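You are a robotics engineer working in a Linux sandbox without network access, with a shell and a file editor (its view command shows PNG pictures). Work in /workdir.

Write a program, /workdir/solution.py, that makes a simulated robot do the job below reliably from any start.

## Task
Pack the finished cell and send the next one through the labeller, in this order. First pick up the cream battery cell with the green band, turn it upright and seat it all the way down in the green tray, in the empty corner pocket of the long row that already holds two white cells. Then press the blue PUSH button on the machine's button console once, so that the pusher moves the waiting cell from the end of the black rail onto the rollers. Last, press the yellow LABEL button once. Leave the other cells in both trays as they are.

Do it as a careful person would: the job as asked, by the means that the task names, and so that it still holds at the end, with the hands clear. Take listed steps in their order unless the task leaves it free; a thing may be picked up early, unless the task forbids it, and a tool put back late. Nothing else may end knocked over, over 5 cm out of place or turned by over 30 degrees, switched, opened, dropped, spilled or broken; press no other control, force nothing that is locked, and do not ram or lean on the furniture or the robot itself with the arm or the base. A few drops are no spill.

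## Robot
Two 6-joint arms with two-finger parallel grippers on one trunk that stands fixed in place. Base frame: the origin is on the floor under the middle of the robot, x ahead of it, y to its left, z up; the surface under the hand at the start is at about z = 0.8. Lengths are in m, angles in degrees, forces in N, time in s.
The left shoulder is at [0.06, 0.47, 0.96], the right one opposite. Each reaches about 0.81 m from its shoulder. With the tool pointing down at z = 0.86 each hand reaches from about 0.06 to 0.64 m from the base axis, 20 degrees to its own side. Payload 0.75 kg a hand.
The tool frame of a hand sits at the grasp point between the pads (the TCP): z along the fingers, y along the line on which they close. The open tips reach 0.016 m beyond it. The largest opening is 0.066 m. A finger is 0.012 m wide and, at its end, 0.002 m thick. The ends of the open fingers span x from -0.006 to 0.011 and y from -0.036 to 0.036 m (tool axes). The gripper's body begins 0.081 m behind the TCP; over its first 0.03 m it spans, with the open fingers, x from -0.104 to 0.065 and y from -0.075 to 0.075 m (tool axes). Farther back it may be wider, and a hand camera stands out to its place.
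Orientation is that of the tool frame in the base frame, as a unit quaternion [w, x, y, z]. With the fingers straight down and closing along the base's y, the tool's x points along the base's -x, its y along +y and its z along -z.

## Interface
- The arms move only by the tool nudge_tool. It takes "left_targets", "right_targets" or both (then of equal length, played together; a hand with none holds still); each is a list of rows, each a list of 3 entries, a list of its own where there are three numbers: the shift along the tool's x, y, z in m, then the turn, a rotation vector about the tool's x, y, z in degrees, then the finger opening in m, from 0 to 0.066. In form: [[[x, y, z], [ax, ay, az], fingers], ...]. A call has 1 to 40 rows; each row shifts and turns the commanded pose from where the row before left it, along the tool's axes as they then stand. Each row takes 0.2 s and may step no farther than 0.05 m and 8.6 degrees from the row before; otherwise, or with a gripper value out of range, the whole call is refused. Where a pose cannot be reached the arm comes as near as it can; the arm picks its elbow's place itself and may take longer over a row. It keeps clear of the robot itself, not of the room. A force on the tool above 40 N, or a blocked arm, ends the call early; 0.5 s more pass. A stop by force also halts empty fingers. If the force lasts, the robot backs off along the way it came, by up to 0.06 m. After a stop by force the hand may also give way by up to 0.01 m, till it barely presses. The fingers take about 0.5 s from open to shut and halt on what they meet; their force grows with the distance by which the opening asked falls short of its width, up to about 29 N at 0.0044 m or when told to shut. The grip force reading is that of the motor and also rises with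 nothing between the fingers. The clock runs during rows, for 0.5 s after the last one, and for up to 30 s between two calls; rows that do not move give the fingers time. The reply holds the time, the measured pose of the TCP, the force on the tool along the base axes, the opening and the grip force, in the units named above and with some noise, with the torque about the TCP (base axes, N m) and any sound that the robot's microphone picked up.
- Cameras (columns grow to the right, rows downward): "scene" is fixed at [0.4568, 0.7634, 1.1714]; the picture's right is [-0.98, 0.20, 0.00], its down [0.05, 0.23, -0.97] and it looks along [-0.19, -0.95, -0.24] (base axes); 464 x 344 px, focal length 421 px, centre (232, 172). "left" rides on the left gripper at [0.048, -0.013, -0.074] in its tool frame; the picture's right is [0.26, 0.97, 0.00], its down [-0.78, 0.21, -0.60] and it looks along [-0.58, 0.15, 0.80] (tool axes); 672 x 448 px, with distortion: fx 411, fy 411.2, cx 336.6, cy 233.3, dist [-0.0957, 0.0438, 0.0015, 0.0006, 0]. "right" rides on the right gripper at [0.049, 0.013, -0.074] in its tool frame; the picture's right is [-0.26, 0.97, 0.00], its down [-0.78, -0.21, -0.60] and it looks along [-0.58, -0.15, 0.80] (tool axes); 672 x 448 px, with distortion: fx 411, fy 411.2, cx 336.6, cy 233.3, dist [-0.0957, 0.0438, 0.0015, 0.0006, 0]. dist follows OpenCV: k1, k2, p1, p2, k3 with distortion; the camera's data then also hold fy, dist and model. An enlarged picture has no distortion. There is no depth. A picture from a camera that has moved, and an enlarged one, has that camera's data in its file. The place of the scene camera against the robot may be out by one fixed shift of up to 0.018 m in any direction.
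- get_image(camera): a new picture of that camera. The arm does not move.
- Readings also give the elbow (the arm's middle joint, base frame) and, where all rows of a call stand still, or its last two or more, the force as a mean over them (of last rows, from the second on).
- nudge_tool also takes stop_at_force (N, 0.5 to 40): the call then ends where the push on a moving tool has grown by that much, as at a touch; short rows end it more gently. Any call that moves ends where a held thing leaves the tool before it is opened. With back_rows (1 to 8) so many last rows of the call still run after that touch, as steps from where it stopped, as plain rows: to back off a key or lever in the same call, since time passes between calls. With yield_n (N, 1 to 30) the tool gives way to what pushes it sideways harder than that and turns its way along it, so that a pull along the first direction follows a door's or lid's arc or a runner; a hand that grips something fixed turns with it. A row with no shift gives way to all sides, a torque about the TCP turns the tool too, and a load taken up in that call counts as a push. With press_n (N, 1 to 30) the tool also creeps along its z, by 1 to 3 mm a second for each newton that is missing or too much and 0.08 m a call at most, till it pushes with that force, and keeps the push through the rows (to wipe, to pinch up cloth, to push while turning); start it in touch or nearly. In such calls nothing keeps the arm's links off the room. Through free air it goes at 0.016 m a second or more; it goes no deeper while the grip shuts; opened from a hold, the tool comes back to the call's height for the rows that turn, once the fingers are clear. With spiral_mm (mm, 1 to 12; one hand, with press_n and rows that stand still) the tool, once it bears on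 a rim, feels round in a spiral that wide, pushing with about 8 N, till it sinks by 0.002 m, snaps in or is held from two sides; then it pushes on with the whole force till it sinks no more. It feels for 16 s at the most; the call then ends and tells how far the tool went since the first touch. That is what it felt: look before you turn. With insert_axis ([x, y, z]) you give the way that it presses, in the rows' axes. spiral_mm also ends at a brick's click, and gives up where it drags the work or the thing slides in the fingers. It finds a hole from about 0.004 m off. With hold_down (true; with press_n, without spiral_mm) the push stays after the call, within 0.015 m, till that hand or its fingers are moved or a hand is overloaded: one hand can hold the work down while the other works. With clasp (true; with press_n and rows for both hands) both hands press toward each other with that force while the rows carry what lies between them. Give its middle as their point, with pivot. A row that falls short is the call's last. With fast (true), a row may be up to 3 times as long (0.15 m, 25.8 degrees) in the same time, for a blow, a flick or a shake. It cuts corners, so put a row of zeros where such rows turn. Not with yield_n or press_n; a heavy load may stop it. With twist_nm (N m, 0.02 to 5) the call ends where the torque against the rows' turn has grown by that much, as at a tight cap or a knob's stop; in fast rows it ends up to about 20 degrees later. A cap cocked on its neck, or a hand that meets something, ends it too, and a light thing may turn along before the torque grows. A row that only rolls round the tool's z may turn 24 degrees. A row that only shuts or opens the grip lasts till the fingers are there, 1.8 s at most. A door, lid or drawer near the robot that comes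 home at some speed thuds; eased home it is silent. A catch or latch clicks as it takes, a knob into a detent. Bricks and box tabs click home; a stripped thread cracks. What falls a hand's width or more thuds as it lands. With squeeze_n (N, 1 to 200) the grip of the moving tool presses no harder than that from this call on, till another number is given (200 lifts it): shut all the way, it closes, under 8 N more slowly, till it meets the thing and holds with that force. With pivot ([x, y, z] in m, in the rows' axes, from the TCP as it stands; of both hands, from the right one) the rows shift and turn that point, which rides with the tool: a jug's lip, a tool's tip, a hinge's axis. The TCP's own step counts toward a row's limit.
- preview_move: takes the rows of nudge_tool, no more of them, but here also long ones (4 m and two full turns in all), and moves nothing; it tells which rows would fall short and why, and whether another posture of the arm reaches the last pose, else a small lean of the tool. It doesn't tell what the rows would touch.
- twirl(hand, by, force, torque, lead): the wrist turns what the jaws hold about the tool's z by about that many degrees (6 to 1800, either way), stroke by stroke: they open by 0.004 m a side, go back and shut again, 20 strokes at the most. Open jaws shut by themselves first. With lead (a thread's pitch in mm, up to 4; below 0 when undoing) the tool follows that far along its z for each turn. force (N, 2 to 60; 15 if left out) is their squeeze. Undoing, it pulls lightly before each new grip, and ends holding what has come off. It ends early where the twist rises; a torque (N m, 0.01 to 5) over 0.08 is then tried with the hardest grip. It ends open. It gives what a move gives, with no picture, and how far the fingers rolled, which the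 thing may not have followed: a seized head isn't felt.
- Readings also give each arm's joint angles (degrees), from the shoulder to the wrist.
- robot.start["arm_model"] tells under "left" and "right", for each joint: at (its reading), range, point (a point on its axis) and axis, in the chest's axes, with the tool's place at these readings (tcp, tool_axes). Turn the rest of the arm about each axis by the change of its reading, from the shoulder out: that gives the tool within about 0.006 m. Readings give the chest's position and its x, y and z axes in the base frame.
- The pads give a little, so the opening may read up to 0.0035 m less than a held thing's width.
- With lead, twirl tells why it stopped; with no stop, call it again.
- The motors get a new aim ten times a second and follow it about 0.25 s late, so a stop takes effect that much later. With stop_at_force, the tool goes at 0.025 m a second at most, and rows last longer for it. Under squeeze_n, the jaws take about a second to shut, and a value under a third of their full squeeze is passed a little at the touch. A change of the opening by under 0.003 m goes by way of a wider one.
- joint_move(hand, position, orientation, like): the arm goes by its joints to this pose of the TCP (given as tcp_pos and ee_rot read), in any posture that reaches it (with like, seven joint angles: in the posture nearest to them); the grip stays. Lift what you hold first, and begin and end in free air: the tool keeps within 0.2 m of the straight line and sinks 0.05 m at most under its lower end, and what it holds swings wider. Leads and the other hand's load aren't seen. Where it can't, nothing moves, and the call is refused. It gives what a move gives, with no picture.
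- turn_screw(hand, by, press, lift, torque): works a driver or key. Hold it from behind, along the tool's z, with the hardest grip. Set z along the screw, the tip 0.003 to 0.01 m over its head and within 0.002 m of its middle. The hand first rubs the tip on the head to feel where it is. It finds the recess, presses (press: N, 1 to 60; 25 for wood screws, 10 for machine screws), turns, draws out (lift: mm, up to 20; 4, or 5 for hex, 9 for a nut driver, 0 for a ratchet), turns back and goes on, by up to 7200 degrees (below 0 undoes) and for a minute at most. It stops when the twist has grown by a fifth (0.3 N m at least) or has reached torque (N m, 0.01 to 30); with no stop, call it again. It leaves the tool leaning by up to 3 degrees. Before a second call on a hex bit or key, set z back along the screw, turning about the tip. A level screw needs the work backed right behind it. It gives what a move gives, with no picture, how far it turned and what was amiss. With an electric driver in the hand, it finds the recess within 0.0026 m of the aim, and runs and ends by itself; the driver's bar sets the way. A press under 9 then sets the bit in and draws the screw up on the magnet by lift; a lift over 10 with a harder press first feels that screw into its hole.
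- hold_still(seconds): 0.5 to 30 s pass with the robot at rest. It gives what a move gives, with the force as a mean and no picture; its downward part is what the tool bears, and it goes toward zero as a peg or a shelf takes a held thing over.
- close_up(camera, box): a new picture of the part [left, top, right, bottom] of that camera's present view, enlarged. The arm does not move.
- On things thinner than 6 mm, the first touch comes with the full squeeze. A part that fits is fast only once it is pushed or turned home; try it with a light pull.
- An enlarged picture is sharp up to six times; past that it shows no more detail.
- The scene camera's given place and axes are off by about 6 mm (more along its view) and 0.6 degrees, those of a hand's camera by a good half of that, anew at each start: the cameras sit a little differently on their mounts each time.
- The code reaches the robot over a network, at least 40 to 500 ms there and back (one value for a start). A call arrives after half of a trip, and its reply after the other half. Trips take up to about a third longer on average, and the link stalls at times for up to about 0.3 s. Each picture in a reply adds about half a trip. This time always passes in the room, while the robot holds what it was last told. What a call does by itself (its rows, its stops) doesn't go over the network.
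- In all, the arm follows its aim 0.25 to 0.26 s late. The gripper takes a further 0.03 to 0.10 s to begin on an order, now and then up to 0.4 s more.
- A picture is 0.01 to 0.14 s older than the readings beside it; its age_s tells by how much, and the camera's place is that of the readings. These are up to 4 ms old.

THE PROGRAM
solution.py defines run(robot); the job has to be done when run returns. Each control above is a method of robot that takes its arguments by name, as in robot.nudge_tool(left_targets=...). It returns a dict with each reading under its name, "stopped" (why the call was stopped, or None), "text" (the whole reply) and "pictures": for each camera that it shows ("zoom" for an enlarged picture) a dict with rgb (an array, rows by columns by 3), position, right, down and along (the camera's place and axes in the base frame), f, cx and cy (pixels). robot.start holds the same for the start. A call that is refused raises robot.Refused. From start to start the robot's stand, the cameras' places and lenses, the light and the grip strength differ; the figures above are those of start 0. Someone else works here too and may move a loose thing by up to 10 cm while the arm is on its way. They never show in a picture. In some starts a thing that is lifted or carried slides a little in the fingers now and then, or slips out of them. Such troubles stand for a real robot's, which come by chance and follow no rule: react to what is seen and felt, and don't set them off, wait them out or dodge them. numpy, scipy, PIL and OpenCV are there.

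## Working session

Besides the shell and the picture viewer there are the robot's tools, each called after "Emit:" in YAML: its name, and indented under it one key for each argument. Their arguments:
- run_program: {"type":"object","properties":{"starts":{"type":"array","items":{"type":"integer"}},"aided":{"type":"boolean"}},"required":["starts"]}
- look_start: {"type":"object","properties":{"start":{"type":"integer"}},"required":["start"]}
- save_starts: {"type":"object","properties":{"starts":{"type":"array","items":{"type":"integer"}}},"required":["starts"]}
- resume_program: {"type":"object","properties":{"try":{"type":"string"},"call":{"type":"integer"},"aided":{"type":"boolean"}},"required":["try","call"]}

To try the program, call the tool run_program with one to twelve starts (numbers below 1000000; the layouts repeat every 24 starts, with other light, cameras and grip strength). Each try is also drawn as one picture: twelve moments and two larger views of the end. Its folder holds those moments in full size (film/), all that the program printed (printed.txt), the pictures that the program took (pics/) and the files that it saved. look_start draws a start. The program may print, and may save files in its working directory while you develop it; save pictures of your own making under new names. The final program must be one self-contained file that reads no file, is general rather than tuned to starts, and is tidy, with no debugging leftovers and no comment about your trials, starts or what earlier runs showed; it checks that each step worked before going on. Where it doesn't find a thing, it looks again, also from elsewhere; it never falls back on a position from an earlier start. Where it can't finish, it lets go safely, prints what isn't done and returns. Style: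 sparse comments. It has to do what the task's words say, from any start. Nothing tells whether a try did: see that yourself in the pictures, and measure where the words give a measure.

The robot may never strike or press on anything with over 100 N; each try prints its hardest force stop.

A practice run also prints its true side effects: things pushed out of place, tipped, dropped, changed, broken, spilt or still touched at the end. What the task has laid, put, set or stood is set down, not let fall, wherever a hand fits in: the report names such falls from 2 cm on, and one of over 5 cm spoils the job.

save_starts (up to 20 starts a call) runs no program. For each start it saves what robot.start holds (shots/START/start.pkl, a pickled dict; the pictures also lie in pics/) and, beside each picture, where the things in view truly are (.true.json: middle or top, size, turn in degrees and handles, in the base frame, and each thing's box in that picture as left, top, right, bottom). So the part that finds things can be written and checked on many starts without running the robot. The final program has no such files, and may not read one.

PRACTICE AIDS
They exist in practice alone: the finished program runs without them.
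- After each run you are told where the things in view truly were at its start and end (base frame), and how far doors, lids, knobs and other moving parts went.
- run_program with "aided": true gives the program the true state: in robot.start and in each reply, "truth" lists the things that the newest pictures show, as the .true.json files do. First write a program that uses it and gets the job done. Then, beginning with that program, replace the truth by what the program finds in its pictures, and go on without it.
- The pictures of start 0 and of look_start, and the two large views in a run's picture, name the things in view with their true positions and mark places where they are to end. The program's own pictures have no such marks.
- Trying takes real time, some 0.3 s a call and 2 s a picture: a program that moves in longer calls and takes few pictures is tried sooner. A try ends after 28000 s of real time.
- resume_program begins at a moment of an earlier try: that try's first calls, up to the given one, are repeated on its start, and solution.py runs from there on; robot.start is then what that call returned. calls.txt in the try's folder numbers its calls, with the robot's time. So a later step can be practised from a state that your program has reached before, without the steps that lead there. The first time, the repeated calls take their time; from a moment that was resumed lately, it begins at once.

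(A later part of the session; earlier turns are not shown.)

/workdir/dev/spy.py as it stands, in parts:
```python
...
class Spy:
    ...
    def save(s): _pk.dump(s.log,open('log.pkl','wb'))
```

Emit:
run_program:
  starts: [1016,2025,3034,4043,5052,6061,7070,8079,9088,10097,11106,12115]

```text
start 1016: the program ran to its end; ended at 266 s after 88 calls; force stops 0; side effects: none; picture: runs/044_start1016/film.png
truly, at the start (base frame, m): labelled cell middle [0.38, 0.095, 0.811], turned 0.0 degrees; green finished tray pocket two top [0.371, -0.033, 0.803], turned 180.0 degrees; blue push button middle [0.517, -0.069, 0.857], slid to -0.0 (shut 0.0, open 0.003); yellow label button middle [0.517, -0.109, 0.857], slid to -0.0 (shut 0.0, open 0.003); stock cell middle [0.371, -0.147, 0.838], turned -90.0 degrees; stock cell middle [0.371, -0.109, 0.838], turned -90.0 degrees; stock cell middle [0.409, -0.147, 0.838], turned -90.0 degrees; green finished tray middle [0.39, -0.09, 0.813], turned 180.0 degrees; red emergency stop middle [0.517, -0.242, 0.877], slid to 0.0 (shut 0.0, open 0.006); black reset button middle [0.517, -0.189, 0.857], slid to -0.0 (shut 0.0, open 0.003); green cycle button middle [0.517, -0.149, 0.857], slid to -0.0 (shut 0.0, open 0.003); white feed button middle [0.517, -0.029, 0.857], slid to -0.0 (shut 0.0, open 0.003); red main switch middle [0.571, -0.242, 0.862], turned to 90.0 degrees (shut 0.0, open 90.0); new cell middle [0.519, 0.091, 0.838], turned -99.0 degrees; new cell middle [0.519, 0.129, 0.838], turned 94.0 degrees; new cell middle [0.519, 0.053, 0.838], turned -61.0 degrees
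truly, at the end (base frame, m): labelled cell middle [0.372, -0.034, 0.838], turned 81.0 degrees; green finished tray pocket two top [0.371, -0.034, 0.803], turned -180.0 degrees; blue push button middle [0.517, -0.069, 0.857], slid to -0.0 (shut 0.0, open 0.003); yellow label button middle [0.517, -0.109, 0.857], slid to -0.0 (shut 0.0, open 0.003); stock cell middle [0.371, -0.148, 0.838], turned -90.0 degrees; stock cell middle [0.409, -0.148, 0.838], turned -90.0 degrees; red emergency stop middle [0.517, -0.242, 0.877], slid to 0.0 (shut 0.0, open 0.006); stock cell middle [0.371, -0.11, 0.838], turned -90.0 degrees; black reset button middle [0.517, -0.189, 0.857], slid to -0.0 (shut 0.0, open 0.003); green finished tray middle [0.39, -0.091, 0.813], turned -180.0 degrees; green cycle button middle [0.517, -0.149, 0.857], slid to -0.0 (shut 0.0, open 0.003); red main switch middle [0.571, -0.242, 0.862], turned to 90.0 degrees (shut 0.0, open 90.0); cleaning brush middle [0.52, -0.47, 0.817], turned -96.0 degrees; new cell middle [0.519, 0.167, 0.838], turned -111.0 degrees
truly, parts that move: blue push button slides from 0 (shut) to 3 (open) mm: -0 at the start, -0 to 3 on the way, -0 at the end; yellow label button slides from 0 (shut) to 3 (open) mm: -0 at the start, -0 to 3 on the way, -0 at the end; red emergency stop slides from 0 (shut) to 6 (open) mm: 0 at the start, 0 to 0 on the way, 0 at the end; black reset button slides from 0 (shut) to 3 (open) mm: -0 at the start, -0 to -0 on the way, -0 at the end; green cycle button slides from 0 (shut) to 3 (open) mm: -0 at the start, -0 to -0 on the way, -0 at the end; white feed button slides from 0 (shut) to 3 (open) mm: -0 at the start, -0 to -0 on the way, -0 at the end; red main switch turns from 0 (shut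) to 90 (open) degrees: 90 at the start, 90 to 90 on the way, 90 at the end

start 2025: the program ran to its end; ended at 217 s after 82 calls; force stops 0; side effects: none; picture: runs/044_start2025/film.png
truly, at the start (base frame, m): labelled cell middle [0.38, 0.145, 0.811], turned 0.0 degrees; green finished tray pocket two top [0.371, 0.017, 0.803], turned -180.0 degrees; blue push button middle [0.517, -0.019, 0.857], slid to -0.0 (shut 0.0, open 0.003); yellow label button middle [0.517, -0.059, 0.857], slid to -0.0 (shut 0.0, open 0.003); stock cell middle [0.371, -0.097, 0.838], turned -90.0 degrees; stock cell middle [0.371, -0.059, 0.838], turned -90.0 degrees; stock cell middle [0.409, -0.097, 0.838], turned -90.0 degrees; green finished tray middle [0.39, -0.04, 0.813], turned -180.0 degrees; red emergency stop middle [0.517, -0.192, 0.877], slid to 0.0 (shut 0.0, open 0.006); green cycle button middle [0.517, -0.099, 0.857], slid to -0.0 (shut 0.0, open 0.003); white feed button middle [0.517, 0.021, 0.857], slid to -0.0 (shut 0.0, open 0.003); black reset button middle [0.517, -0.139, 0.857], slid to -0.0 (shut 0.0, open 0.003); new cell middle [0.519, 0.103, 0.838], turned -61.0 degrees; new cell middle [0.519, 0.141, 0.838], turned -99.0 degrees; new cell middle [0.519, 0.179, 0.838], turned 94.0 degrees; new cell middle [0.519, 0.217, 0.838], turned -110.0 degrees
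truly, at the end (base frame, m): labelled cell middle [0.372, 0.016, 0.838], turned 112.0 degrees; green finished tray pocket two top [0.371, 0.015, 0.803], turned -180.0 degrees; blue push button middle [0.517, -0.019, 0.857], slid to -0.0 (shut 0.0, open 0.003); yellow label button middle [0.517, -0.059, 0.857], slid to -0.0 (shut 0.0, open 0.003); stock cell middle [0.371, -0.099, 0.838], turned -90.0 degrees; red emergency stop middle [0.517, -0.192, 0.877], slid to 0.0 (shut 0.0, open 0.006); stock cell middle [0.409, -0.098, 0.838], turned -90.0 degrees; red tester probe middle [0.522, 0.43, 0.856], slid to 0.0 (shut 0.0, open 0.013); stock cell middle [0.371, -0.061, 0.838], turned -90.0 degrees; new cell middle [0.519, 0.217, 0.838], turned -110.0 degrees; cleaning brush middle [0.52, -0.42, 0.817], turned -96.0 degrees; new cell middle [0.519, 0.179, 0.838], turned 94.0 degrees
truly, parts that move: blue push button slides from 0 (shut) to 3 (open) mm: -0 at the start, -0 to 3 on the way, -0 at the end; yellow label button slides from 0 (shut) to 3 (open) mm: -0 at the start, -0 to 3 on the way, -0 at the end; red emergency stop slides from 0 (shut) to 6 (open) mm: 0 at the start, 0 to 0 on the way, 0 at the end; green cycle button slides from 0 (shut) to 3 (open) mm: -0 at the start, -0 to -0 on the way, -0 at the end; white feed button slides from 0 (shut) to 3 (open) mm: -0 at the start, -0 to -0 on the way, -0 at the end; black reset button slides from 0 (shut) to 3 (open) mm: -0 at the start, -0 to -0 on the way, -0 at the end; red main switch turns from 0 (shut) to 90 (open) degrees: 90 at the start, 90 to 90 on the way, 90 at the end; red tester probe slides from 0 (shut) to 13 (open) mm: 0 at the start, 0 to 0 on the way, 0 at the end

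start 3034: the program ran to its end; ended at 224 s after 80 calls; force stops 0; side effects: none; picture: runs/044_start3034/film.png
truly, at the start (base frame, m): labelled cell middle [0.38, 0.095, 0.811], turned 0.0 degrees; green finished tray pocket two top [0.371, -0.033, 0.803], turned -180.0 degrees; blue push button middle [0.517, -0.069, 0.857], slid to -0.0 (shut 0.0, open 0.003); yellow label button middle [0.517, -0.109, 0.857], slid to -0.0 (shut 0.0, open 0.003); stock cell middle [0.371, -0.147, 0.838], turned -90.0 degrees; stock cell middle [0.409, -0.147, 0.838], turned -90.0 degrees; red emergency stop middle [0.517, -0.242, 0.877], slid to 0.0 (shut 0.0, open 0.006); stock cell middle [0.371, -0.109, 0.838], turned -90.0 degrees; black reset button middle [0.517, -0.189, 0.857], slid to -0.0 (shut 0.0, open 0.003); green cycle button middle [0.517, -0.149, 0.857], slid to -0.0 (shut 0.0, open 0.003); green finished tray middle [0.39, -0.09, 0.813], turned -180.0 degrees; red main switch middle [0.571, -0.242, 0.862], turned to 90.0 degrees (shut 0.0, open 90.0); white feed button middle [0.517, -0.029, 0.857], slid to -0.0 (shut 0.0, open 0.003); new cell middle [0.519, 0.129, 0.838], turned 94.0 degrees; new cell middle [0.519, 0.091, 0.838], turned -99.0 degrees; new cell middle [0.519, 0.053, 0.838], turned -61.0 degrees
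truly, at the end (base frame, m): labelled cell middle [0.372, -0.032, 0.838], turned 90.0 degrees; green finished tray pocket two top [0.371, -0.033, 0.803], turned -180.0 degrees; blue push button middle [0.517, -0.069, 0.857], slid to -0.0 (shut 0.0, open 0.003); yellow label button middle [0.517, -0.109, 0.857], slid to -0.0 (shut 0.0, open 0.003); stock cell middle [0.371, -0.147, 0.838], turned -90.0 degrees; stock cell middle [0.409, -0.147, 0.838], turned -90.0 degrees; stock cell middle [0.371, -0.109, 0.838], turned -90.0 degrees; red emergency stop middle [0.517, -0.242, 0.877], slid to 0.0 (shut 0.0, open 0.006); black reset button middle [0.517, -0.189, 0.857], slid to -0.0 (shut 0.0, open 0.003); green finished tray middle [0.39, -0.09, 0.813], turned -180.0 degrees; green cycle button middle [0.517, -0.149, 0.857], slid to -0.0 (shut 0.0, open 0.003); red main switch middle [0.571, -0.242, 0.862], turned to 90.0 degrees (shut 0.0, open 90.0)
truly, parts that move: blue push button slides from 0 (shut) to 3 (open) mm: -0 at the start, -0 to 3 on the way, -0 at the end; yellow label button slides from 0 (shut) to 3 (open) mm: -0 at the start, -0 to 3 on the way, -0 at the end; red emergency stop slides from 0 (shut) to 6 (open) mm: 0 at the start, 0 to 0 on the way, 0 at the end; black reset button slides from 0 (shut) to 3 (open) mm: -0 at the start, -0 to -0 on the way, -0 at the end; green cycle button slides from 0 (shut) to 3 (open) mm: -0 at the start, -0 to -0 on the way, -0 at the end; red main switch turns from 0 (shut) to 90 (open) degrees: 90 at the start, 90 to 90 on the way, 90 at the end; white feed button slides from 0 (shut) to 3 (open) mm: -0 at the start, -0 to -0 on the way, -0 at the end

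start 4043: the program ran to its end; ended at 240 s after 90 calls; force stops 0; side effects: none; picture: runs/044_start4043/film.png
truly, at the start (base frame, m): labelled cell middle [0.38, 0.145, 0.811], turned 0.0 degrees; green finished tray pocket two top [0.371, 0.017, 0.803], turned -180.0 degrees; blue push button middle [0.517, -0.019, 0.857], slid to -0.0 (shut 0.0, open 0.003); yellow label button middle [0.517, -0.059, 0.857], slid to -0.0 (shut 0.0, open 0.003); stock cell middle [0.371, -0.097, 0.838], turned -90.0 degrees; stock cell middle [0.409, -0.097, 0.838], turned -90.0 degrees; stock cell middle [0.371, -0.059, 0.838], turned -90.0 degrees; red emergency stop middle [0.517, -0.192, 0.877], slid to 0.0 (shut 0.0, open 0.006); black reset button middle [0.517, -0.139, 0.857], slid to -0.0 (shut 0.0, open 0.003); green finished tray middle [0.39, -0.04, 0.813], turned -180.0 degrees; green cycle button middle [0.517, -0.099, 0.857], slid to -0.0 (shut 0.0, open 0.003); red main switch middle [0.571, -0.192, 0.862], turned to 90.0 degrees (shut 0.0, open 90.0); white feed button middle [0.517, 0.021, 0.857], slid to -0.0 (shut 0.0, open 0.003); new cell middle [0.519, 0.103, 0.838], turned -61.0 degrees; new cell middle [0.519, 0.141, 0.838], turned -99.0 degrees; new cell middle [0.519, 0.179, 0.838], turned 94.0 degrees
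truly, at the end (base frame, m): labelled cell middle [0.372, 0.015, 0.838], turned 20.0 degrees; green finished tray pocket two top [0.372, 0.017, 0.803], turned 180.0 degrees; blue push button middle [0.517, -0.019, 0.857], slid to -0.0 (shut 0.0, open 0.003); yellow label button middle [0.517, -0.059, 0.857], slid to -0.0 (shut 0.0, open 0.003); stock cell middle [0.371, -0.097, 0.838], turned -90.0 degrees; red emergency stop middle [0.517, -0.192, 0.877], slid to 0.0 (shut 0.0, open 0.006); stock cell middle [0.409, -0.098, 0.838], turned -90.0 degrees; stock cell middle [0.372, -0.059, 0.838], turned -90.0 degrees; cleaning brush middle [0.52, -0.42, 0.817], turned -96.0 degrees; black reset button middle [0.517, -0.139, 0.857], slid to -0.0 (shut 0.0, open 0.003)
truly, parts that move: blue push button slides from 0 (shut) to 3 (open) mm: -0 at the start, -0 to 3 on the way, -0 at the end; yellow label button slides from 0 (shut) to 3 (open) mm: -0 at the start, -0 to 3 on the way, -0 at the end; red emergency stop slides from 0 (shut) to 6 (open) mm: 0 at the start, 0 to 0 on the way, 0 at the end; black reset button slides from 0 (shut) to 3 (open) mm: -0 at the start, -0 to -0 on the way, -0 at the end; green cycle button slides from 0 (shut) to 3 (open) mm: -0 at the start, -0 to -0 on the way, -0 at the end; red main switch turns from 0 (shut) to 90 (open) degrees: 90 at the start, 90 to 90 on the way, 90 at the end; white feed button slides from 0 (shut) to 3 (open) mm: -0 at the start, -0 to -0 on the way, -0 at the end; red tester probe slides from 0 (shut) to 13 (open) mm: 0 at the start, 0 to 0 on the way, 0 at the end

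start 5052: the program ran to its end; ended at 247 s after 85 calls; force stops 0; side effects: none; picture: runs/044_start5052/film.png
truly, at the start (base frame, m): labelled cell middle [0.38, 0.095, 0.811], turned 0.0 degrees; green finished tray pocket two top [0.371, -0.033, 0.803], turned -180.0 degrees; blue push button middle [0.517, -0.069, 0.857], slid to -0.0 (shut 0.0, open 0.003); yellow label button middle [0.517, -0.109, 0.857], slid to -0.0 (shut 0.0, open 0.003); stock cell middle [0.371, -0.147, 0.838], turned -90.0 degrees; stock cell middle [0.409, -0.147, 0.838], turned -90.0 degrees; red emergency stop middle [0.517, -0.242, 0.877], slid to 0.0 (shut 0.0, open 0.006); stock cell middle [0.371, -0.109, 0.838], turned -90.0 degrees; black reset button middle [0.517, -0.189, 0.857], slid to -0.0 (shut 0.0, open 0.003); green cycle button middle [0.517, -0.149, 0.857], slid to -0.0 (shut 0.0, open 0.003); green finished tray middle [0.39, -0.09, 0.813], turned -180.0 degrees; red main switch middle [0.571, -0.242, 0.862], turned to 90.0 degrees (shut 0.0, open 90.0); white feed button middle [0.517, -0.029, 0.857], slid to -0.0 (shut 0.0, open 0.003); new cell middle [0.519, 0.053, 0.838], turned -61.0 degrees; new cell middle [0.519, 0.091, 0.838], turned -99.0 degrees; new cell middle [0.519, 0.129, 0.838], turned 94.0 degrees
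truly, at the end (base frame, m): labelled cell middle [0.373, -0.032, 0.838], turned 91.0 degrees; green finished tray pocket two top [0.372, -0.032, 0.803], turned 180.0 degrees; blue push button middle [0.517, -0.069, 0.857], slid to -0.0 (shut 0.0, open 0.003); yellow label button middle [0.517, -0.109, 0.857], slid to -0.0 (shut 0.0, open 0.003); stock cell middle [0.371, -0.146, 0.838], turned -90.0 degrees; stock cell middle [0.409, -0.147, 0.838], turned -90.0 degrees; stock cell middle [0.371, -0.108, 0.838], turned -90.0 degrees; red emergency stop middle [0.517, -0.242, 0.877], slid to 0.0 (shut 0.0, open 0.006); black reset button middle [0.517, -0.189, 0.857], slid to -0.0 (shut 0.0, open 0.003); green finished tray middle [0.39, -0.09, 0.813], turned 180.0 degrees; green cycle button middle [0.517, -0.149, 0.857], slid to -0.0 (shut 0.0, open 0.003)
truly, parts that move: blue push button slides from 0 (shut) to 3 (open) mm: -0 at the start, -0 to 3 on the way, -0 at the end; yellow label button slides from 0 (shut) to 3 (open) mm: -0 at the start, -0 to 3 on the way, -0 at the end; red emergency stop slides from 0 (shut) to 6 (open) mm: 0 at the start, 0 to 0 on the way, 0 at the end; black reset button slides from 0 (shut) to 3 (open) mm: -0 at the start, -0 to -0 on the way, -0 at the end; green cycle button slides from 0 (shut) to 3 (open) mm: -0 at the start, -0 to -0 on the way, -0 at the end; red main switch turns from 0 (shut) to 90 (open) degrees: 90 at the start, 90 to 90 on the way, 90 at the end; white feed button slides from 0 (shut) to 3 (open) mm: -0 at the start, -0 to -0 on the way, -0 at the end; red tester probe slides from 0 (shut) to 13 (open) mm: 0 at the start, 0 to 0 on the way, 0 at the end

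start 6061: the program ran to its end; ended at 274 s after 100 calls; force stops 0; side effects: none; picture: runs/044_start6061/film.png
truly, at the start (base frame, m): labelled cell middle [0.38, 0.145, 0.811], turned 0.0 degrees; green finished tray pocket two top [0.371, 0.017, 0.803], turned -180.0 degrees; blue push button middle [0.517, -0.019, 0.857], slid to -0.0 (shut 0.0, open 0.003); yellow label button middle [0.517, -0.059, 0.857], slid to -0.0 (shut 0.0, open 0.003); stock cell middle [0.371, -0.097, 0.838], turned -90.0 degrees; stock cell middle [0.409, -0.097, 0.838], turned -90.0 degrees; stock cell middle [0.371, -0.059, 0.838], turned -90.0 degrees; red emergency stop middle [0.517, -0.192, 0.877], slid to 0.0 (shut 0.0, open 0.006); black reset button middle [0.517, -0.139, 0.857], slid to -0.0 (shut 0.0, open 0.003); green finished tray middle [0.39, -0.04, 0.813], turned -180.0 degrees; green cycle button middle [0.517, -0.099, 0.857], slid to -0.0 (shut 0.0, open 0.003); red main switch middle [0.571, -0.192, 0.862], turned to 90.0 degrees (shut 0.0, open 90.0); white feed button middle [0.517, 0.021, 0.857], slid to -0.0 (shut 0.0, open 0.003); new cell middle [0.519, 0.103, 0.838], turned -61.0 degrees; new cell middle [0.519, 0.141, 0.838], turned -99.0 degrees; new cell middle [0.519, 0.179, 0.838], turned 94.0 degrees
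truly, at the end (base frame, m): labelled cell middle [0.373, 0.022, 0.838], turned 121.0 degrees; green finished tray pocket two top [0.373, 0.02, 0.803], turned 179.0 degrees; blue push button middle [0.517, -0.019, 0.857], slid to -0.0 (shut 0.0, open 0.003); yellow label button middle [0.517, -0.059, 0.857], slid to -0.0 (shut 0.0, open 0.003); stock cell middle [0.371, -0.094, 0.838], turned -91.0 degrees; red emergency stop middle [0.517, -0.192, 0.877], slid to 0.0 (shut 0.0, open 0.006); stock cell middle [0.409, -0.094, 0.838], turned -91.0 degrees; stock cell middle [0.372, -0.056, 0.838], turned -91.0 degrees; new cell middle [0.519, 0.217, 0.838], turned -110.0 degrees; cleaning brush middle [0.52, -0.42, 0.817], turned -96.0 degrees; black reset button middle [0.517, -0.139, 0.857], slid to -0.0 (shut 0.0, open 0.003); new cell middle [0.519, 0.179, 0.838], turned 94.0 degrees
truly, parts that move: blue push button slides from 0 (shut) to 3 (open) mm: -0 at the start, -0 to 3 on the way, -0 at the end; yellow label button slides from 0 (shut) to 3 (open) mm: -0 at the start, -0 to 3 on the way, -0 at the end; red emergency stop slides from 0 (shut) to 6 (open) mm: 0 at the start, 0 to 0 on the way, 0 at the end; black reset button slides from 0 (shut) to 3 (open) mm: -0 at the start, -0 to -0 on the way, -0 at the end; green cycle button slides from 0 (shut) to 3 (open) mm: -0 at the start, -0 to -0 on the way, -0 at the end; red main switch turns from 0 (shut) to 90 (open) degrees: 90 at the start, 90 to 90 on the way, 90 at the end; white feed button slides from 0 (shut) to 3 (open) mm: -0 at the start, -0 to -0 on the way, -0 at the end; red tester probe slides from 0 (shut) to 13 (open) mm: 0 at the start, 0 to 0 on the way, 0 at the end

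start 7070: the program ran to its end; ended at 236 s after 84 calls; force stops 0; side effects: none; picture: runs/044_start7070/film.png
truly, at the start (base frame, m): labelled cell middle [0.38, 0.095, 0.811], turned 0.0 degrees; green finished tray pocket two top [0.371, -0.033, 0.803], turned -180.0 degrees; blue push button middle [0.517, -0.069, 0.857], slid to -0.0 (shut 0.0, open 0.003); yellow label button middle [0.517, -0.109, 0.857], slid to -0.0 (shut 0.0, open 0.003); stock cell middle [0.371, -0.147, 0.838], turned -90.0 degrees; red emergency stop middle [0.517, -0.242, 0.877], slid to 0.0 (shut 0.0, open 0.006); stock cell middle [0.409, -0.147, 0.838], turned -90.0 degrees; stock cell middle [0.371, -0.109, 0.838], turned -90.0 degrees; black reset button middle [0.517, -0.189, 0.857], slid to -0.0 (shut 0.0, open 0.003); green cycle button middle [0.517, -0.149, 0.857], slid to -0.0 (shut 0.0, open 0.003); green finished tray middle [0.39, -0.09, 0.813], turned -180.0 degrees; red main switch middle [0.571, -0.242, 0.862], turned to 90.0 degrees (shut 0.0, open 90.0); new cell middle [0.519, 0.091, 0.838], turned -99.0 degrees; new cell middle [0.519, 0.053, 0.838], turned -61.0 degrees; new cell middle [0.519, 0.129, 0.838], turned 94.0 degrees; white feed button middle [0.517, -0.029, 0.857], slid to -0.0 (shut 0.0, open 0.003)
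truly, at the end (base frame, m): labelled cell middle [0.371, -0.034, 0.838], turned 91.0 degrees; green finished tray pocket two top [0.371, -0.034, 0.803], turned -180.0 degrees; blue push button middle [0.517, -0.069, 0.857], slid to -0.0 (shut 0.0, open 0.003); yellow label button middle [0.517, -0.109, 0.857], slid to -0.0 (shut 0.0, open 0.003); stock cell middle [0.371, -0.148, 0.838], turned -90.0 degrees; stock cell middle [0.409, -0.147, 0.838], turned -90.0 degrees; stock cell middle [0.371, -0.11, 0.838], turned -90.0 degrees; red emergency stop middle [0.517, -0.242, 0.877], slid to 0.0 (shut 0.0, open 0.006); black reset button middle [0.517, -0.189, 0.857], slid to -0.0 (shut 0.0, open 0.003); green finished tray middle [0.39, -0.09, 0.813], turned -180.0 degrees; green cycle button middle [0.517, -0.149, 0.857], slid to -0.0 (shut 0.0, open 0.003); red main switch middle [0.571, -0.242, 0.862], turned to 90.0 degrees (shut 0.0, open 90.0)
truly, parts that move: blue push button slides from 0 (shut) to 3 (open) mm: -0 at the start, -0 to 3 on the way, -0 at the end; yellow label button slides from 0 (shut) to 3 (open) mm: -0 at the start, -0 to 3 on the way, -0 at the end; red emergency stop slides from 0 (shut) to 6 (open) mm: 0 at the start, 0 to 0 on the way, 0 at the end; black reset button slides from 0 (shut) to 3 (open) mm: -0 at the start, -0 to -0 on the way, -0 at the end; green cycle button slides from 0 (shut) to 3 (open) mm: -0 at the start, -0 to -0 on the way, -0 at the end; red main switch turns from 0 (shut) to 90 (open) degrees: 90 at the start, 90 to 90 on the way, 90 at the end; white feed button slides from 0 (shut) to 3 (open) mm: -0 at the start, -0 to -0 on the way, -0 at the end

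start 8079: the program ran to its end; ended at 250 s after 91 calls; force stops 0; side effects: none; picture: runs/044_start8079/film.png
truly, at the start (base frame, m): labelled cell middle [0.38, 0.145, 0.811], turned 0.0 degrees; green finished tray pocket two top [0.371, 0.017, 0.803], turned 180.0 degrees; blue push button middle [0.517, -0.019, 0.857], slid to -0.0 (shut 0.0, open 0.003); yellow label button middle [0.517, -0.059, 0.857], slid to -0.0 (shut 0.0, open 0.003); stock cell middle [0.371, -0.097, 0.838], turned -90.0 degrees; stock cell middle [0.371, -0.059, 0.838], turned -90.0 degrees; stock cell middle [0.409, -0.097, 0.838], turned -90.0 degrees; green finished tray middle [0.39, -0.04, 0.813], turned 180.0 degrees; red emergency stop middle [0.517, -0.192, 0.877], slid to 0.0 (shut 0.0, open 0.006); green cycle button middle [0.517, -0.099, 0.857], slid to -0.0 (shut 0.0, open 0.003); white feed button middle [0.517, 0.021, 0.857], slid to -0.0 (shut 0.0, open 0.003); black reset button middle [0.517, -0.139, 0.857], slid to -0.0 (shut 0.0, open 0.003); new cell middle [0.519, 0.103, 0.838], turned -61.0 degrees; new cell middle [0.519, 0.141, 0.838], turned -99.0 degrees; new cell middle [0.519, 0.179, 0.838], turned 94.0 degrees; new cell middle [0.519, 0.217, 0.838], turned -111.0 degrees
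truly, at the end (base frame, m): labelled cell middle [0.374, 0.016, 0.838], turned 22.0 degrees; green finished tray pocket two top [0.373, 0.016, 0.803], turned 179.0 degrees; blue push button middle [0.517, -0.019, 0.857], slid to -0.0 (shut 0.0, open 0.003); yellow label button middle [0.517, -0.059, 0.857], slid to -0.0 (shut 0.0, open 0.003); stock cell middle [0.372, -0.098, 0.838], turned -91.0 degrees; red emergency stop middle [0.517, -0.192, 0.877], slid to 0.0 (shut 0.0, open 0.006); stock cell middle [0.41, -0.098, 0.838], turned -91.0 degrees; stock cell middle [0.372, -0.06, 0.838], turned -91.0 degrees; new cell middle [0.519, 0.217, 0.838], turned -111.0 degrees; cleaning brush middle [0.52, -0.42, 0.817], turned -96.0 degrees; black reset button middle [0.517, -0.139, 0.857], slid to -0.0 (shut 0.0, open 0.003); new cell middle [0.519, 0.179, 0.838], turned 94.0 degrees
truly, parts that move: blue push button slides from 0 (shut) to 3 (open) mm: -0 at the start, -0 to 3 on the way, -0 at the end; yellow label button slides from 0 (shut) to 3 (open) mm: -0 at the start, -0 to 3 on the way, -0 at the end; red emergency stop slides from 0 (shut) to 6 (open) mm: 0 at the start, 0 to 0 on the way, 0 at the end; green cycle button slides from 0 (shut) to 3 (open) mm: -0 at the start, -0 to -0 on the way, -0 at the end; white feed button slides from 0 (shut) to 3 (open) mm: -0 at the start, -0 to -0 on the way, -0 at the end; black reset button slides from 0 (shut) to 3 (open) mm: -0 at the start, -0 to -0 on the way, -0 at the end; red main switch turns from 0 (shut) to 90 (open) degrees: 90 at the start, 90 to 90 on the way, 90 at the end; red tester probe slides from 0 (shut) to 13 (open) mm: 0 at the start, 0 to 0 on the way, 0 at the end

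start 9088: the program ran to its end; ended at 243 s after 85 calls; force stops 0; side effects: none; picture: runs/044_start9088/film.png
truly, at the start (base frame, m): labelled cell middle [0.38, 0.095, 0.811], turned 0.0 degrees; green finished tray pocket two top [0.371, -0.033, 0.803], turned 180.0 degrees; blue push button middle [0.517, -0.069, 0.857], slid to -0.0 (shut 0.0, open 0.003); yellow label button middle [0.517, -0.109, 0.857], slid to -0.0 (shut 0.0, open 0.003); stock cell middle [0.371, -0.109, 0.838], turned -90.0 degrees; stock cell middle [0.371, -0.147, 0.838], turned -90.0 degrees; stock cell middle [0.409, -0.147, 0.838], turned -90.0 degrees; green finished tray middle [0.39, -0.09, 0.813], turned 180.0 degrees; green cycle button middle [0.517, -0.149, 0.857], slid to -0.0 (shut 0.0, open 0.003); black reset button middle [0.517, -0.189, 0.857], slid to -0.0 (shut 0.0, open 0.003); red emergency stop middle [0.517, -0.242, 0.877], slid to 0.0 (shut 0.0, open 0.006); new cell middle [0.519, 0.091, 0.838], turned -99.0 degrees; new cell middle [0.519, 0.129, 0.838], turned 94.0 degrees; white feed button middle [0.517, -0.029, 0.857], slid to -0.0 (shut 0.0, open 0.003); new cell middle [0.519, 0.053, 0.838], turned -61.0 degrees; new cell middle [0.519, 0.167, 0.838], turned -111.0 degrees
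truly, at the end (base frame, m): labelled cell middle [0.372, -0.033, 0.838], turned 91.0 degrees; green finished tray pocket two top [0.371, -0.033, 0.803], turned -180.0 degrees; blue push button middle [0.517, -0.069, 0.857], slid to -0.0 (shut 0.0, open 0.003); yellow label button middle [0.517, -0.109, 0.857], slid to -0.0 (shut 0.0, open 0.003); stock cell middle [0.371, -0.147, 0.838], turned -90.0 degrees; stock cell middle [0.409, -0.147, 0.838], turned -90.0 degrees; stock cell middle [0.371, -0.109, 0.838], turned -90.0 degrees; red emergency stop middle [0.517, -0.242, 0.877], slid to 0.0 (shut 0.0, open 0.006); black reset button middle [0.517, -0.189, 0.857], slid to -0.0 (shut 0.0, open 0.003); green finished tray middle [0.39, -0.09, 0.813], turned -180.0 degrees; green cycle button middle [0.517, -0.149, 0.857], slid to -0.0 (shut 0.0, open 0.003); red main switch middle [0.571, -0.242, 0.862], turned to 90.0 degrees (shut 0.0, open 90.0)
truly, parts that move: blue push button slides from 0 (shut) to 3 (open) mm: -0 at the start, -0 to 3 on the way, -0 at the end; yellow label button slides from 0 (shut) to 3 (open) mm: -0 at the start, -0 to 3 on the way, -0 at the end; green cycle button slides from 0 (shut) to 3 (open) mm: -0 at the start, -0 to -0 on the way, -0 at the end; black reset button slides from 0 (shut) to 3 (open) mm: -0 at the start, -0 to -0 on the way, -0 at the end; red emergency stop slides from 0 (shut) to 6 (open) mm: 0 at the start, 0 to 0 on the way, 0 at the end; white feed button slides from 0 (shut) to 3 (open) mm: -0 at the start, -0 to -0 on the way, -0 at the end; red main switch turns from 0 (shut) to 90 (open) degrees: 90 at the start, 90 to 90 on the way, 90 at the end; tester contact pin slides from 0 (shut) to 4 (open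) mm: -0 at the start, -0 to -0 on the way, -0 at the end

start 10097: the program ran to its end; ended at 264 s after 99 calls; force stops 0; side effects: none; picture: runs/044_start10097/film.png
truly, at the start (base frame, m): labelled cell middle [0.38, 0.145, 0.811], turned 0.0 degrees; green finished tray pocket two top [0.371, 0.017, 0.803], turned -180.0 degrees; blue push button middle [0.517, -0.019, 0.857], slid to -0.0 (shut 0.0, open 0.003); yellow label button middle [0.517, -0.059, 0.857], slid to -0.0 (shut 0.0, open 0.003); stock cell middle [0.371, -0.097, 0.838], turned -90.0 degrees; stock cell middle [0.371, -0.059, 0.838], turned -90.0 degrees; stock cell middle [0.409, -0.097, 0.838], turned -90.0 degrees; green finished tray middle [0.39, -0.04, 0.813], turned -180.0 degrees; red emergency stop middle [0.517, -0.192, 0.877], slid to 0.0 (shut 0.0, open 0.006); black reset button middle [0.517, -0.139, 0.857], slid to -0.0 (shut 0.0, open 0.003); green cycle button middle [0.517, -0.099, 0.857], slid to -0.0 (shut 0.0, open 0.003); white feed button middle [0.517, 0.021, 0.857], slid to -0.0 (shut 0.0, open 0.003); new cell middle [0.519, 0.141, 0.838], turned -99.0 degrees; new cell middle [0.519, 0.103, 0.838], turned -61.0 degrees; new cell middle [0.519, 0.179, 0.838], turned 94.0 degrees; new cell middle [0.519, 0.217, 0.838], turned -110.0 degrees
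truly, at the end (base frame, m): labelled cell middle [0.372, 0.018, 0.838], turned 112.0 degrees; green finished tray pocket two top [0.371, 0.017, 0.803], turned -180.0 degrees; blue push button middle [0.517, -0.019, 0.857], slid to -0.0 (shut 0.0, open 0.003); yellow label button middle [0.517, -0.059, 0.857], slid to -0.0 (shut 0.0, open 0.003); stock cell middle [0.371, -0.097, 0.838], turned -90.0 degrees; red emergency stop middle [0.517, -0.192, 0.877], slid to 0.0 (shut 0.0, open 0.006); stock cell middle [0.409, -0.097, 0.838], turned -90.0 degrees; stock cell middle [0.371, -0.059, 0.838], turned -90.0 degrees; cleaning brush middle [0.52, -0.42, 0.817], turned -96.0 degrees; new cell middle [0.519, 0.217, 0.838], turned -110.0 degrees; black reset button middle [0.517, -0.139, 0.857], slid to -0.0 (shut 0.0, open 0.003); new cell middle [0.519, 0.179, 0.838], turned 94.0 degrees
truly, parts that move: blue push button slides from 0 (shut) to 3 (open) mm: -0 at the start, -0 to 3 on the way, -0 at the end; yellow label button slides from 0 (shut) to 3 (open) mm: -0 at the start, -0 to 3 on the way, -0 at the end; red emergency stop slides from 0 (shut) to 6 (open) mm: 0 at the start, 0 to 0 on the way, 0 at the end; black reset button slides from 0 (shut) to 3 (open) mm: -0 at the start, -0 to -0 on the way, -0 at the end; green cycle button slides from 0 (shut) to 3 (open) mm: -0 at the start, -0 to -0 on the way, -0 at the end; white feed button slides from 0 (shut) to 3 (open) mm: -0 at the start, -0 to -0 on the way, -0 at the end; red main switch turns from 0 (shut) to 90 (open) degrees: 90 at the start, 90 to 90 on the way, 90 at the end

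start 11106: the program ran to its end; ended at 281 s after 92 calls; force stops 0; side effects: none; picture: runs/044_start11106/film.png
truly, at the start (base frame, m): labelled cell middle [0.38, 0.095, 0.811], turned 0.0 degrees; green finished tray pocket two top [0.371, -0.033, 0.803], turned 180.0 degrees; blue push button middle [0.517, -0.069, 0.857], slid to -0.0 (shut 0.0, open 0.003); yellow label button middle [0.517, -0.109, 0.857], slid to -0.0 (shut 0.0, open 0.003); stock cell middle [0.371, -0.147, 0.838], turned -90.0 degrees; stock cell middle [0.371, -0.109, 0.838], turned -90.0 degrees; stock cell middle [0.409, -0.147, 0.838], turned -90.0 degrees; green finished tray middle [0.39, -0.09, 0.813], turned 180.0 degrees; red emergency stop middle [0.517, -0.242, 0.877], slid to 0.0 (shut 0.0, open 0.006); black reset button middle [0.517, -0.189, 0.857], slid to -0.0 (shut 0.0, open 0.003); green cycle button middle [0.517, -0.149, 0.857], slid to -0.0 (shut 0.0, open 0.003); white feed button middle [0.517, -0.029, 0.857], slid to -0.0 (shut 0.0, open 0.003); new cell middle [0.519, 0.091, 0.838], turned -99.0 degrees; new cell middle [0.519, 0.129, 0.838], turned 94.0 degrees; new cell middle [0.519, 0.053, 0.838], turned -61.0 degrees; red main switch middle [0.571, -0.242, 0.862], turned to 90.0 degrees (shut 0.0, open 90.0)
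truly, at the end (base frame, m): labelled cell middle [0.372, -0.032, 0.838], turned 91.0 degrees; green finished tray pocket two top [0.372, -0.033, 0.803], turned 180.0 degrees; blue push button middle [0.517, -0.069, 0.857], slid to -0.0 (shut 0.0, open 0.003); yellow label button middle [0.517, -0.109, 0.857], slid to -0.0 (shut 0.0, open 0.003); stock cell middle [0.371, -0.147, 0.838], turned -90.0 degrees; stock cell middle [0.409, -0.147, 0.838], turned -90.0 degrees; red emergency stop middle [0.517, -0.242, 0.877], slid to 0.0 (shut 0.0, open 0.006); stock cell middle [0.371, -0.109, 0.838], turned -90.0 degrees; black reset button middle [0.517, -0.189, 0.857], slid to -0.0 (shut 0.0, open 0.003); green finished tray middle [0.39, -0.09, 0.813], turned 180.0 degrees; green cycle button middle [0.517, -0.149, 0.857], slid to -0.0 (shut 0.0, open 0.003); red main switch middle [0.571, -0.242, 0.862], turned to 90.0 degrees (shut 0.0, open 90.0); new cell middle [0.519, 0.167, 0.838], turned -111.0 degrees; cleaning brush middle [0.52, -0.47, 0.817], turned -96.0 degrees
truly, parts that move: blue push button slides from 0 (shut) to 3 (open) mm: -0 at the start, -0 to 3 on the way, -0 at the end; yellow label button slides from 0 (shut) to 3 (open) mm: -0 at the start, -0 to 3 on the way, -0 at the end; red emergency stop slides from 0 (shut) to 6 (open) mm: 0 at the start, 0 to 0 on the way, 0 at the end; black reset button slides from 0 (shut) to 3 (open) mm: -0 at the start, -0 to -0 on the way, -0 at the end; green cycle button slides from 0 (shut) to 3 (open) mm: -0 at the start, -0 to -0 on the way, -0 at the end; white feed button slides from 0 (shut) to 3 (open) mm: -0 at the start, -0 to -0 on the way, -0 at the end; red main switch turns from 0 (shut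) to 90 (open) degrees: 90 at the start, 90 to 90 on the way, 90 at the end; red tester probe slides from 0 (shut) to 13 (open) mm: 0 at the start, 0 to 0 on the way, 0 at the end

start 12115: the program ran to its end; ended at 214 s after 84 calls; force stops 0; side effects: none; picture: runs/044_start12115/film.png
truly, at the start (base frame, m): labelled cell middle [0.38, 0.145, 0.811], turned 0.0 degrees; green finished tray pocket two top [0.371, 0.017, 0.803], turned 180.0 degrees; blue push button middle [0.517, -0.019, 0.857], slid to -0.0 (shut 0.0, open 0.003); yellow label button middle [0.517, -0.059, 0.857], slid to -0.0 (shut 0.0, open 0.003); stock cell middle [0.371, -0.097, 0.838], turned -90.0 degrees; stock cell middle [0.371, -0.059, 0.838], turned -90.0 degrees; stock cell middle [0.409, -0.097, 0.838], turned -90.0 degrees; green finished tray middle [0.39, -0.04, 0.813], turned 180.0 degrees; red emergency stop middle [0.517, -0.192, 0.877], slid to 0.0 (shut 0.0, open 0.006); green cycle button middle [0.517, -0.099, 0.857], slid to -0.0 (shut 0.0, open 0.003); black reset button middle [0.517, -0.139, 0.857], slid to -0.0 (shut 0.0, open 0.003); white feed button middle [0.517, 0.021, 0.857], slid to -0.0 (shut 0.0, open 0.003); new cell middle [0.519, 0.103, 0.838], turned -61.0 degrees; new cell middle [0.519, 0.141, 0.838], turned -99.0 degrees; new cell middle [0.519, 0.179, 0.838], turned 94.0 degrees; new cell middle [0.519, 0.217, 0.838], turned -111.0 degrees
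truly, at the end (base frame, m): labelled cell middle [0.372, 0.017, 0.838], turned 120.0 degrees; green finished tray pocket two top [0.371, 0.017, 0.803], turned -180.0 degrees; blue push button middle [0.517, -0.019, 0.857], slid to -0.0 (shut 0.0, open 0.003); yellow label button middle [0.517, -0.059, 0.857], slid to -0.0 (shut 0.0, open 0.003); stock cell middle [0.371, -0.097, 0.838], turned -90.0 degrees; red emergency stop middle [0.517, -0.192, 0.877], slid to 0.0 (shut 0.0, open 0.006); stock cell middle [0.409, -0.097, 0.838], turned -90.0 degrees; stock cell middle [0.371, -0.059, 0.838], turned -90.0 degrees; cleaning brush middle [0.52, -0.42, 0.817], turned -96.0 degrees; new cell middle [0.519, 0.217, 0.838], turned -111.0 degrees; black reset button middle [0.517, -0.139, 0.857], slid to -0.0 (shut 0.0, open 0.003)
truly, parts that move: blue push button slides from 0 (shut) to 3 (open) mm: -0 at the start, -0 to 3 on the way, -0 at the end; yellow label button slides from 0 (shut) to 3 (open) mm: -0 at the start, -0 to 3 on the way, -0 at the end; red emergency stop slides from 0 (shut) to 6 (open) mm: 0 at the start, 0 to 0 on the way, 0 at the end; green cycle button slides from 0 (shut) to 3 (open) mm: -0 at the start, -0 to -0 on the way, -0 at the end; black reset button slides from 0 (shut) to 3 (open) mm: -0 at the start, -0 to -0 on the way, -0 at the end; white feed button slides from 0 (shut) to 3 (open) mm: -0 at the start, -0 to -0 on the way, -0 at the end; red main switch turns from 0 (shut) to 90 (open) degrees: 90 at the start, 90 to 90 on the way, 90 at the end; red tester probe slides from 0 (shut) to 13 (open) mm: 0 at the start, 0 to 0 on the way, 0 at the end
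```

View /workdir/runs/044_start6061/film.png

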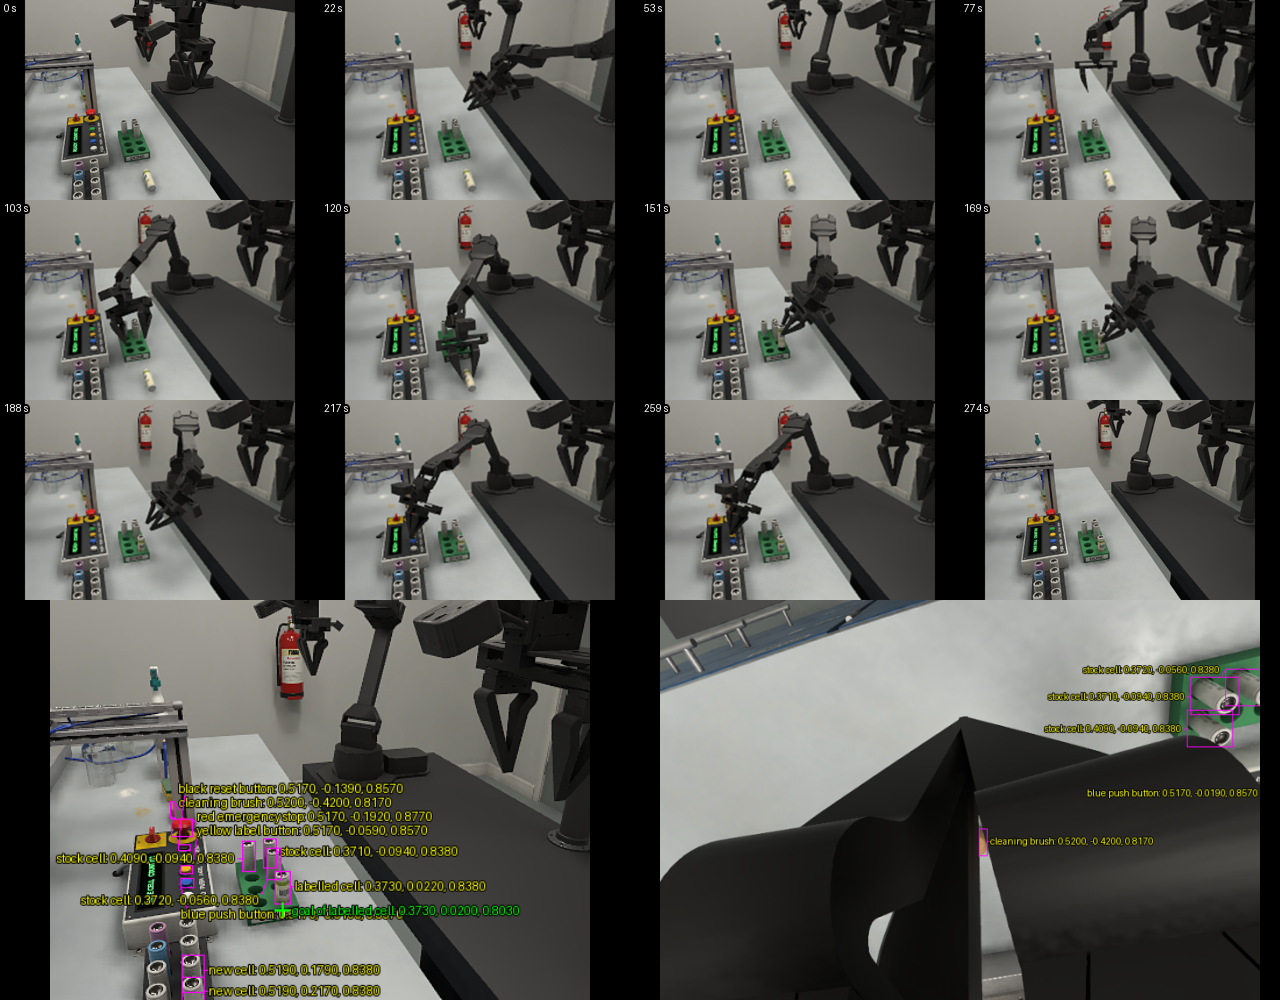

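```bash
cd /workdir && ls runs/044_start6061/film; for d in runs/044_*; do echo $d $(wc -c < $d/printed.txt); done; tail -22 runs/044_start6061/calls.txt
```

```text
00_0s.png
01_22s.png
02_53s.png
03_77s.png
04_103s.png
05_120s.png
06_151s.png
07_169s.png
08_188s.png
09_217s.png
10_259s.png
11_274s.png
runs/044_start10097 0
runs/044_start1016 0
runs/044_start11106 0
runs/044_start12115 0
runs/044_start2025 0
runs/044_start3034 0
runs/044_start4043 0
runs/044_start5052 0
runs/044_start6061 0
runs/044_start7070 0
runs/044_start8079 0
runs/044_start9088 0
79 226.8 s nudge_tool
80 228.1 s nudge_tool
81 230.8 s nudge_tool
82 235.6 s hold_still
83 237.6 s nudge_tool
84 239.8 s nudge_tool
85 242.2 s nudge_tool
86 242.4 s get_image
87 244.3 s nudge_tool
88 246.3 s nudge_tool
89 247.8 s nudge_tool
90 249.4 s nudge_tool
91 251.0 s nudge_tool
92 252.5 s nudge_tool
93 254.1 s nudge_tool
94 255.6 s nudge_tool
95 257.2 s nudge_tool
96 258.9 s nudge_tool
97 260.1 s nudge_tool
98 262.9 s nudge_tool
99 267.6 s hold_still
100 273.4 s nudge_tool
```

```bash
cd /workdir && cat > dev/ends.py <<'E'
import sys,glob,json,numpy as np
from PIL import Image, ImageDraw
ds=sorted(glob.glob('runs/%s_*'%sys.argv[1])); tiles=[]
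for d in ds:
    im=Image.open(sorted(glob.glob(d+'/film/*.png'))[-1]).convert('RGB'); a=np.asarray(im).astype(int)
    g=(a[...,1]-a[...,0]>25)&(a[...,1]-a[...,2]>15); g[:a.shape[0]//3]=0
    ys,xs=np.nonzero(g); cx,cy=(np.percentile(xs,3)+np.percentile(xs,97))/2,np.median(ys)-8
    w=max(np.percentile(xs,97)-np.percentile(xs,3),100)*0.68
    t=im.crop((int(cx-w),int(cy-w*.65),int(cx+w),int(cy+w*.65))).resize((480,312),Image.LANCZOS)
    ImageDraw.Draw(t).text((4,4),d[5:],fill='yellow'); tiles.append(t)
W=Image.new('RGB',(1440,312*((len(tiles)+2)//3)))
for i,t in enumerate(tiles): W.paste(t,(480*(i%3),312*(i//3)))
W.save('/tmp/ends.png'); print(im.size)
E
python3 dev/ends.py 044
```

```text
(640, 400)
```

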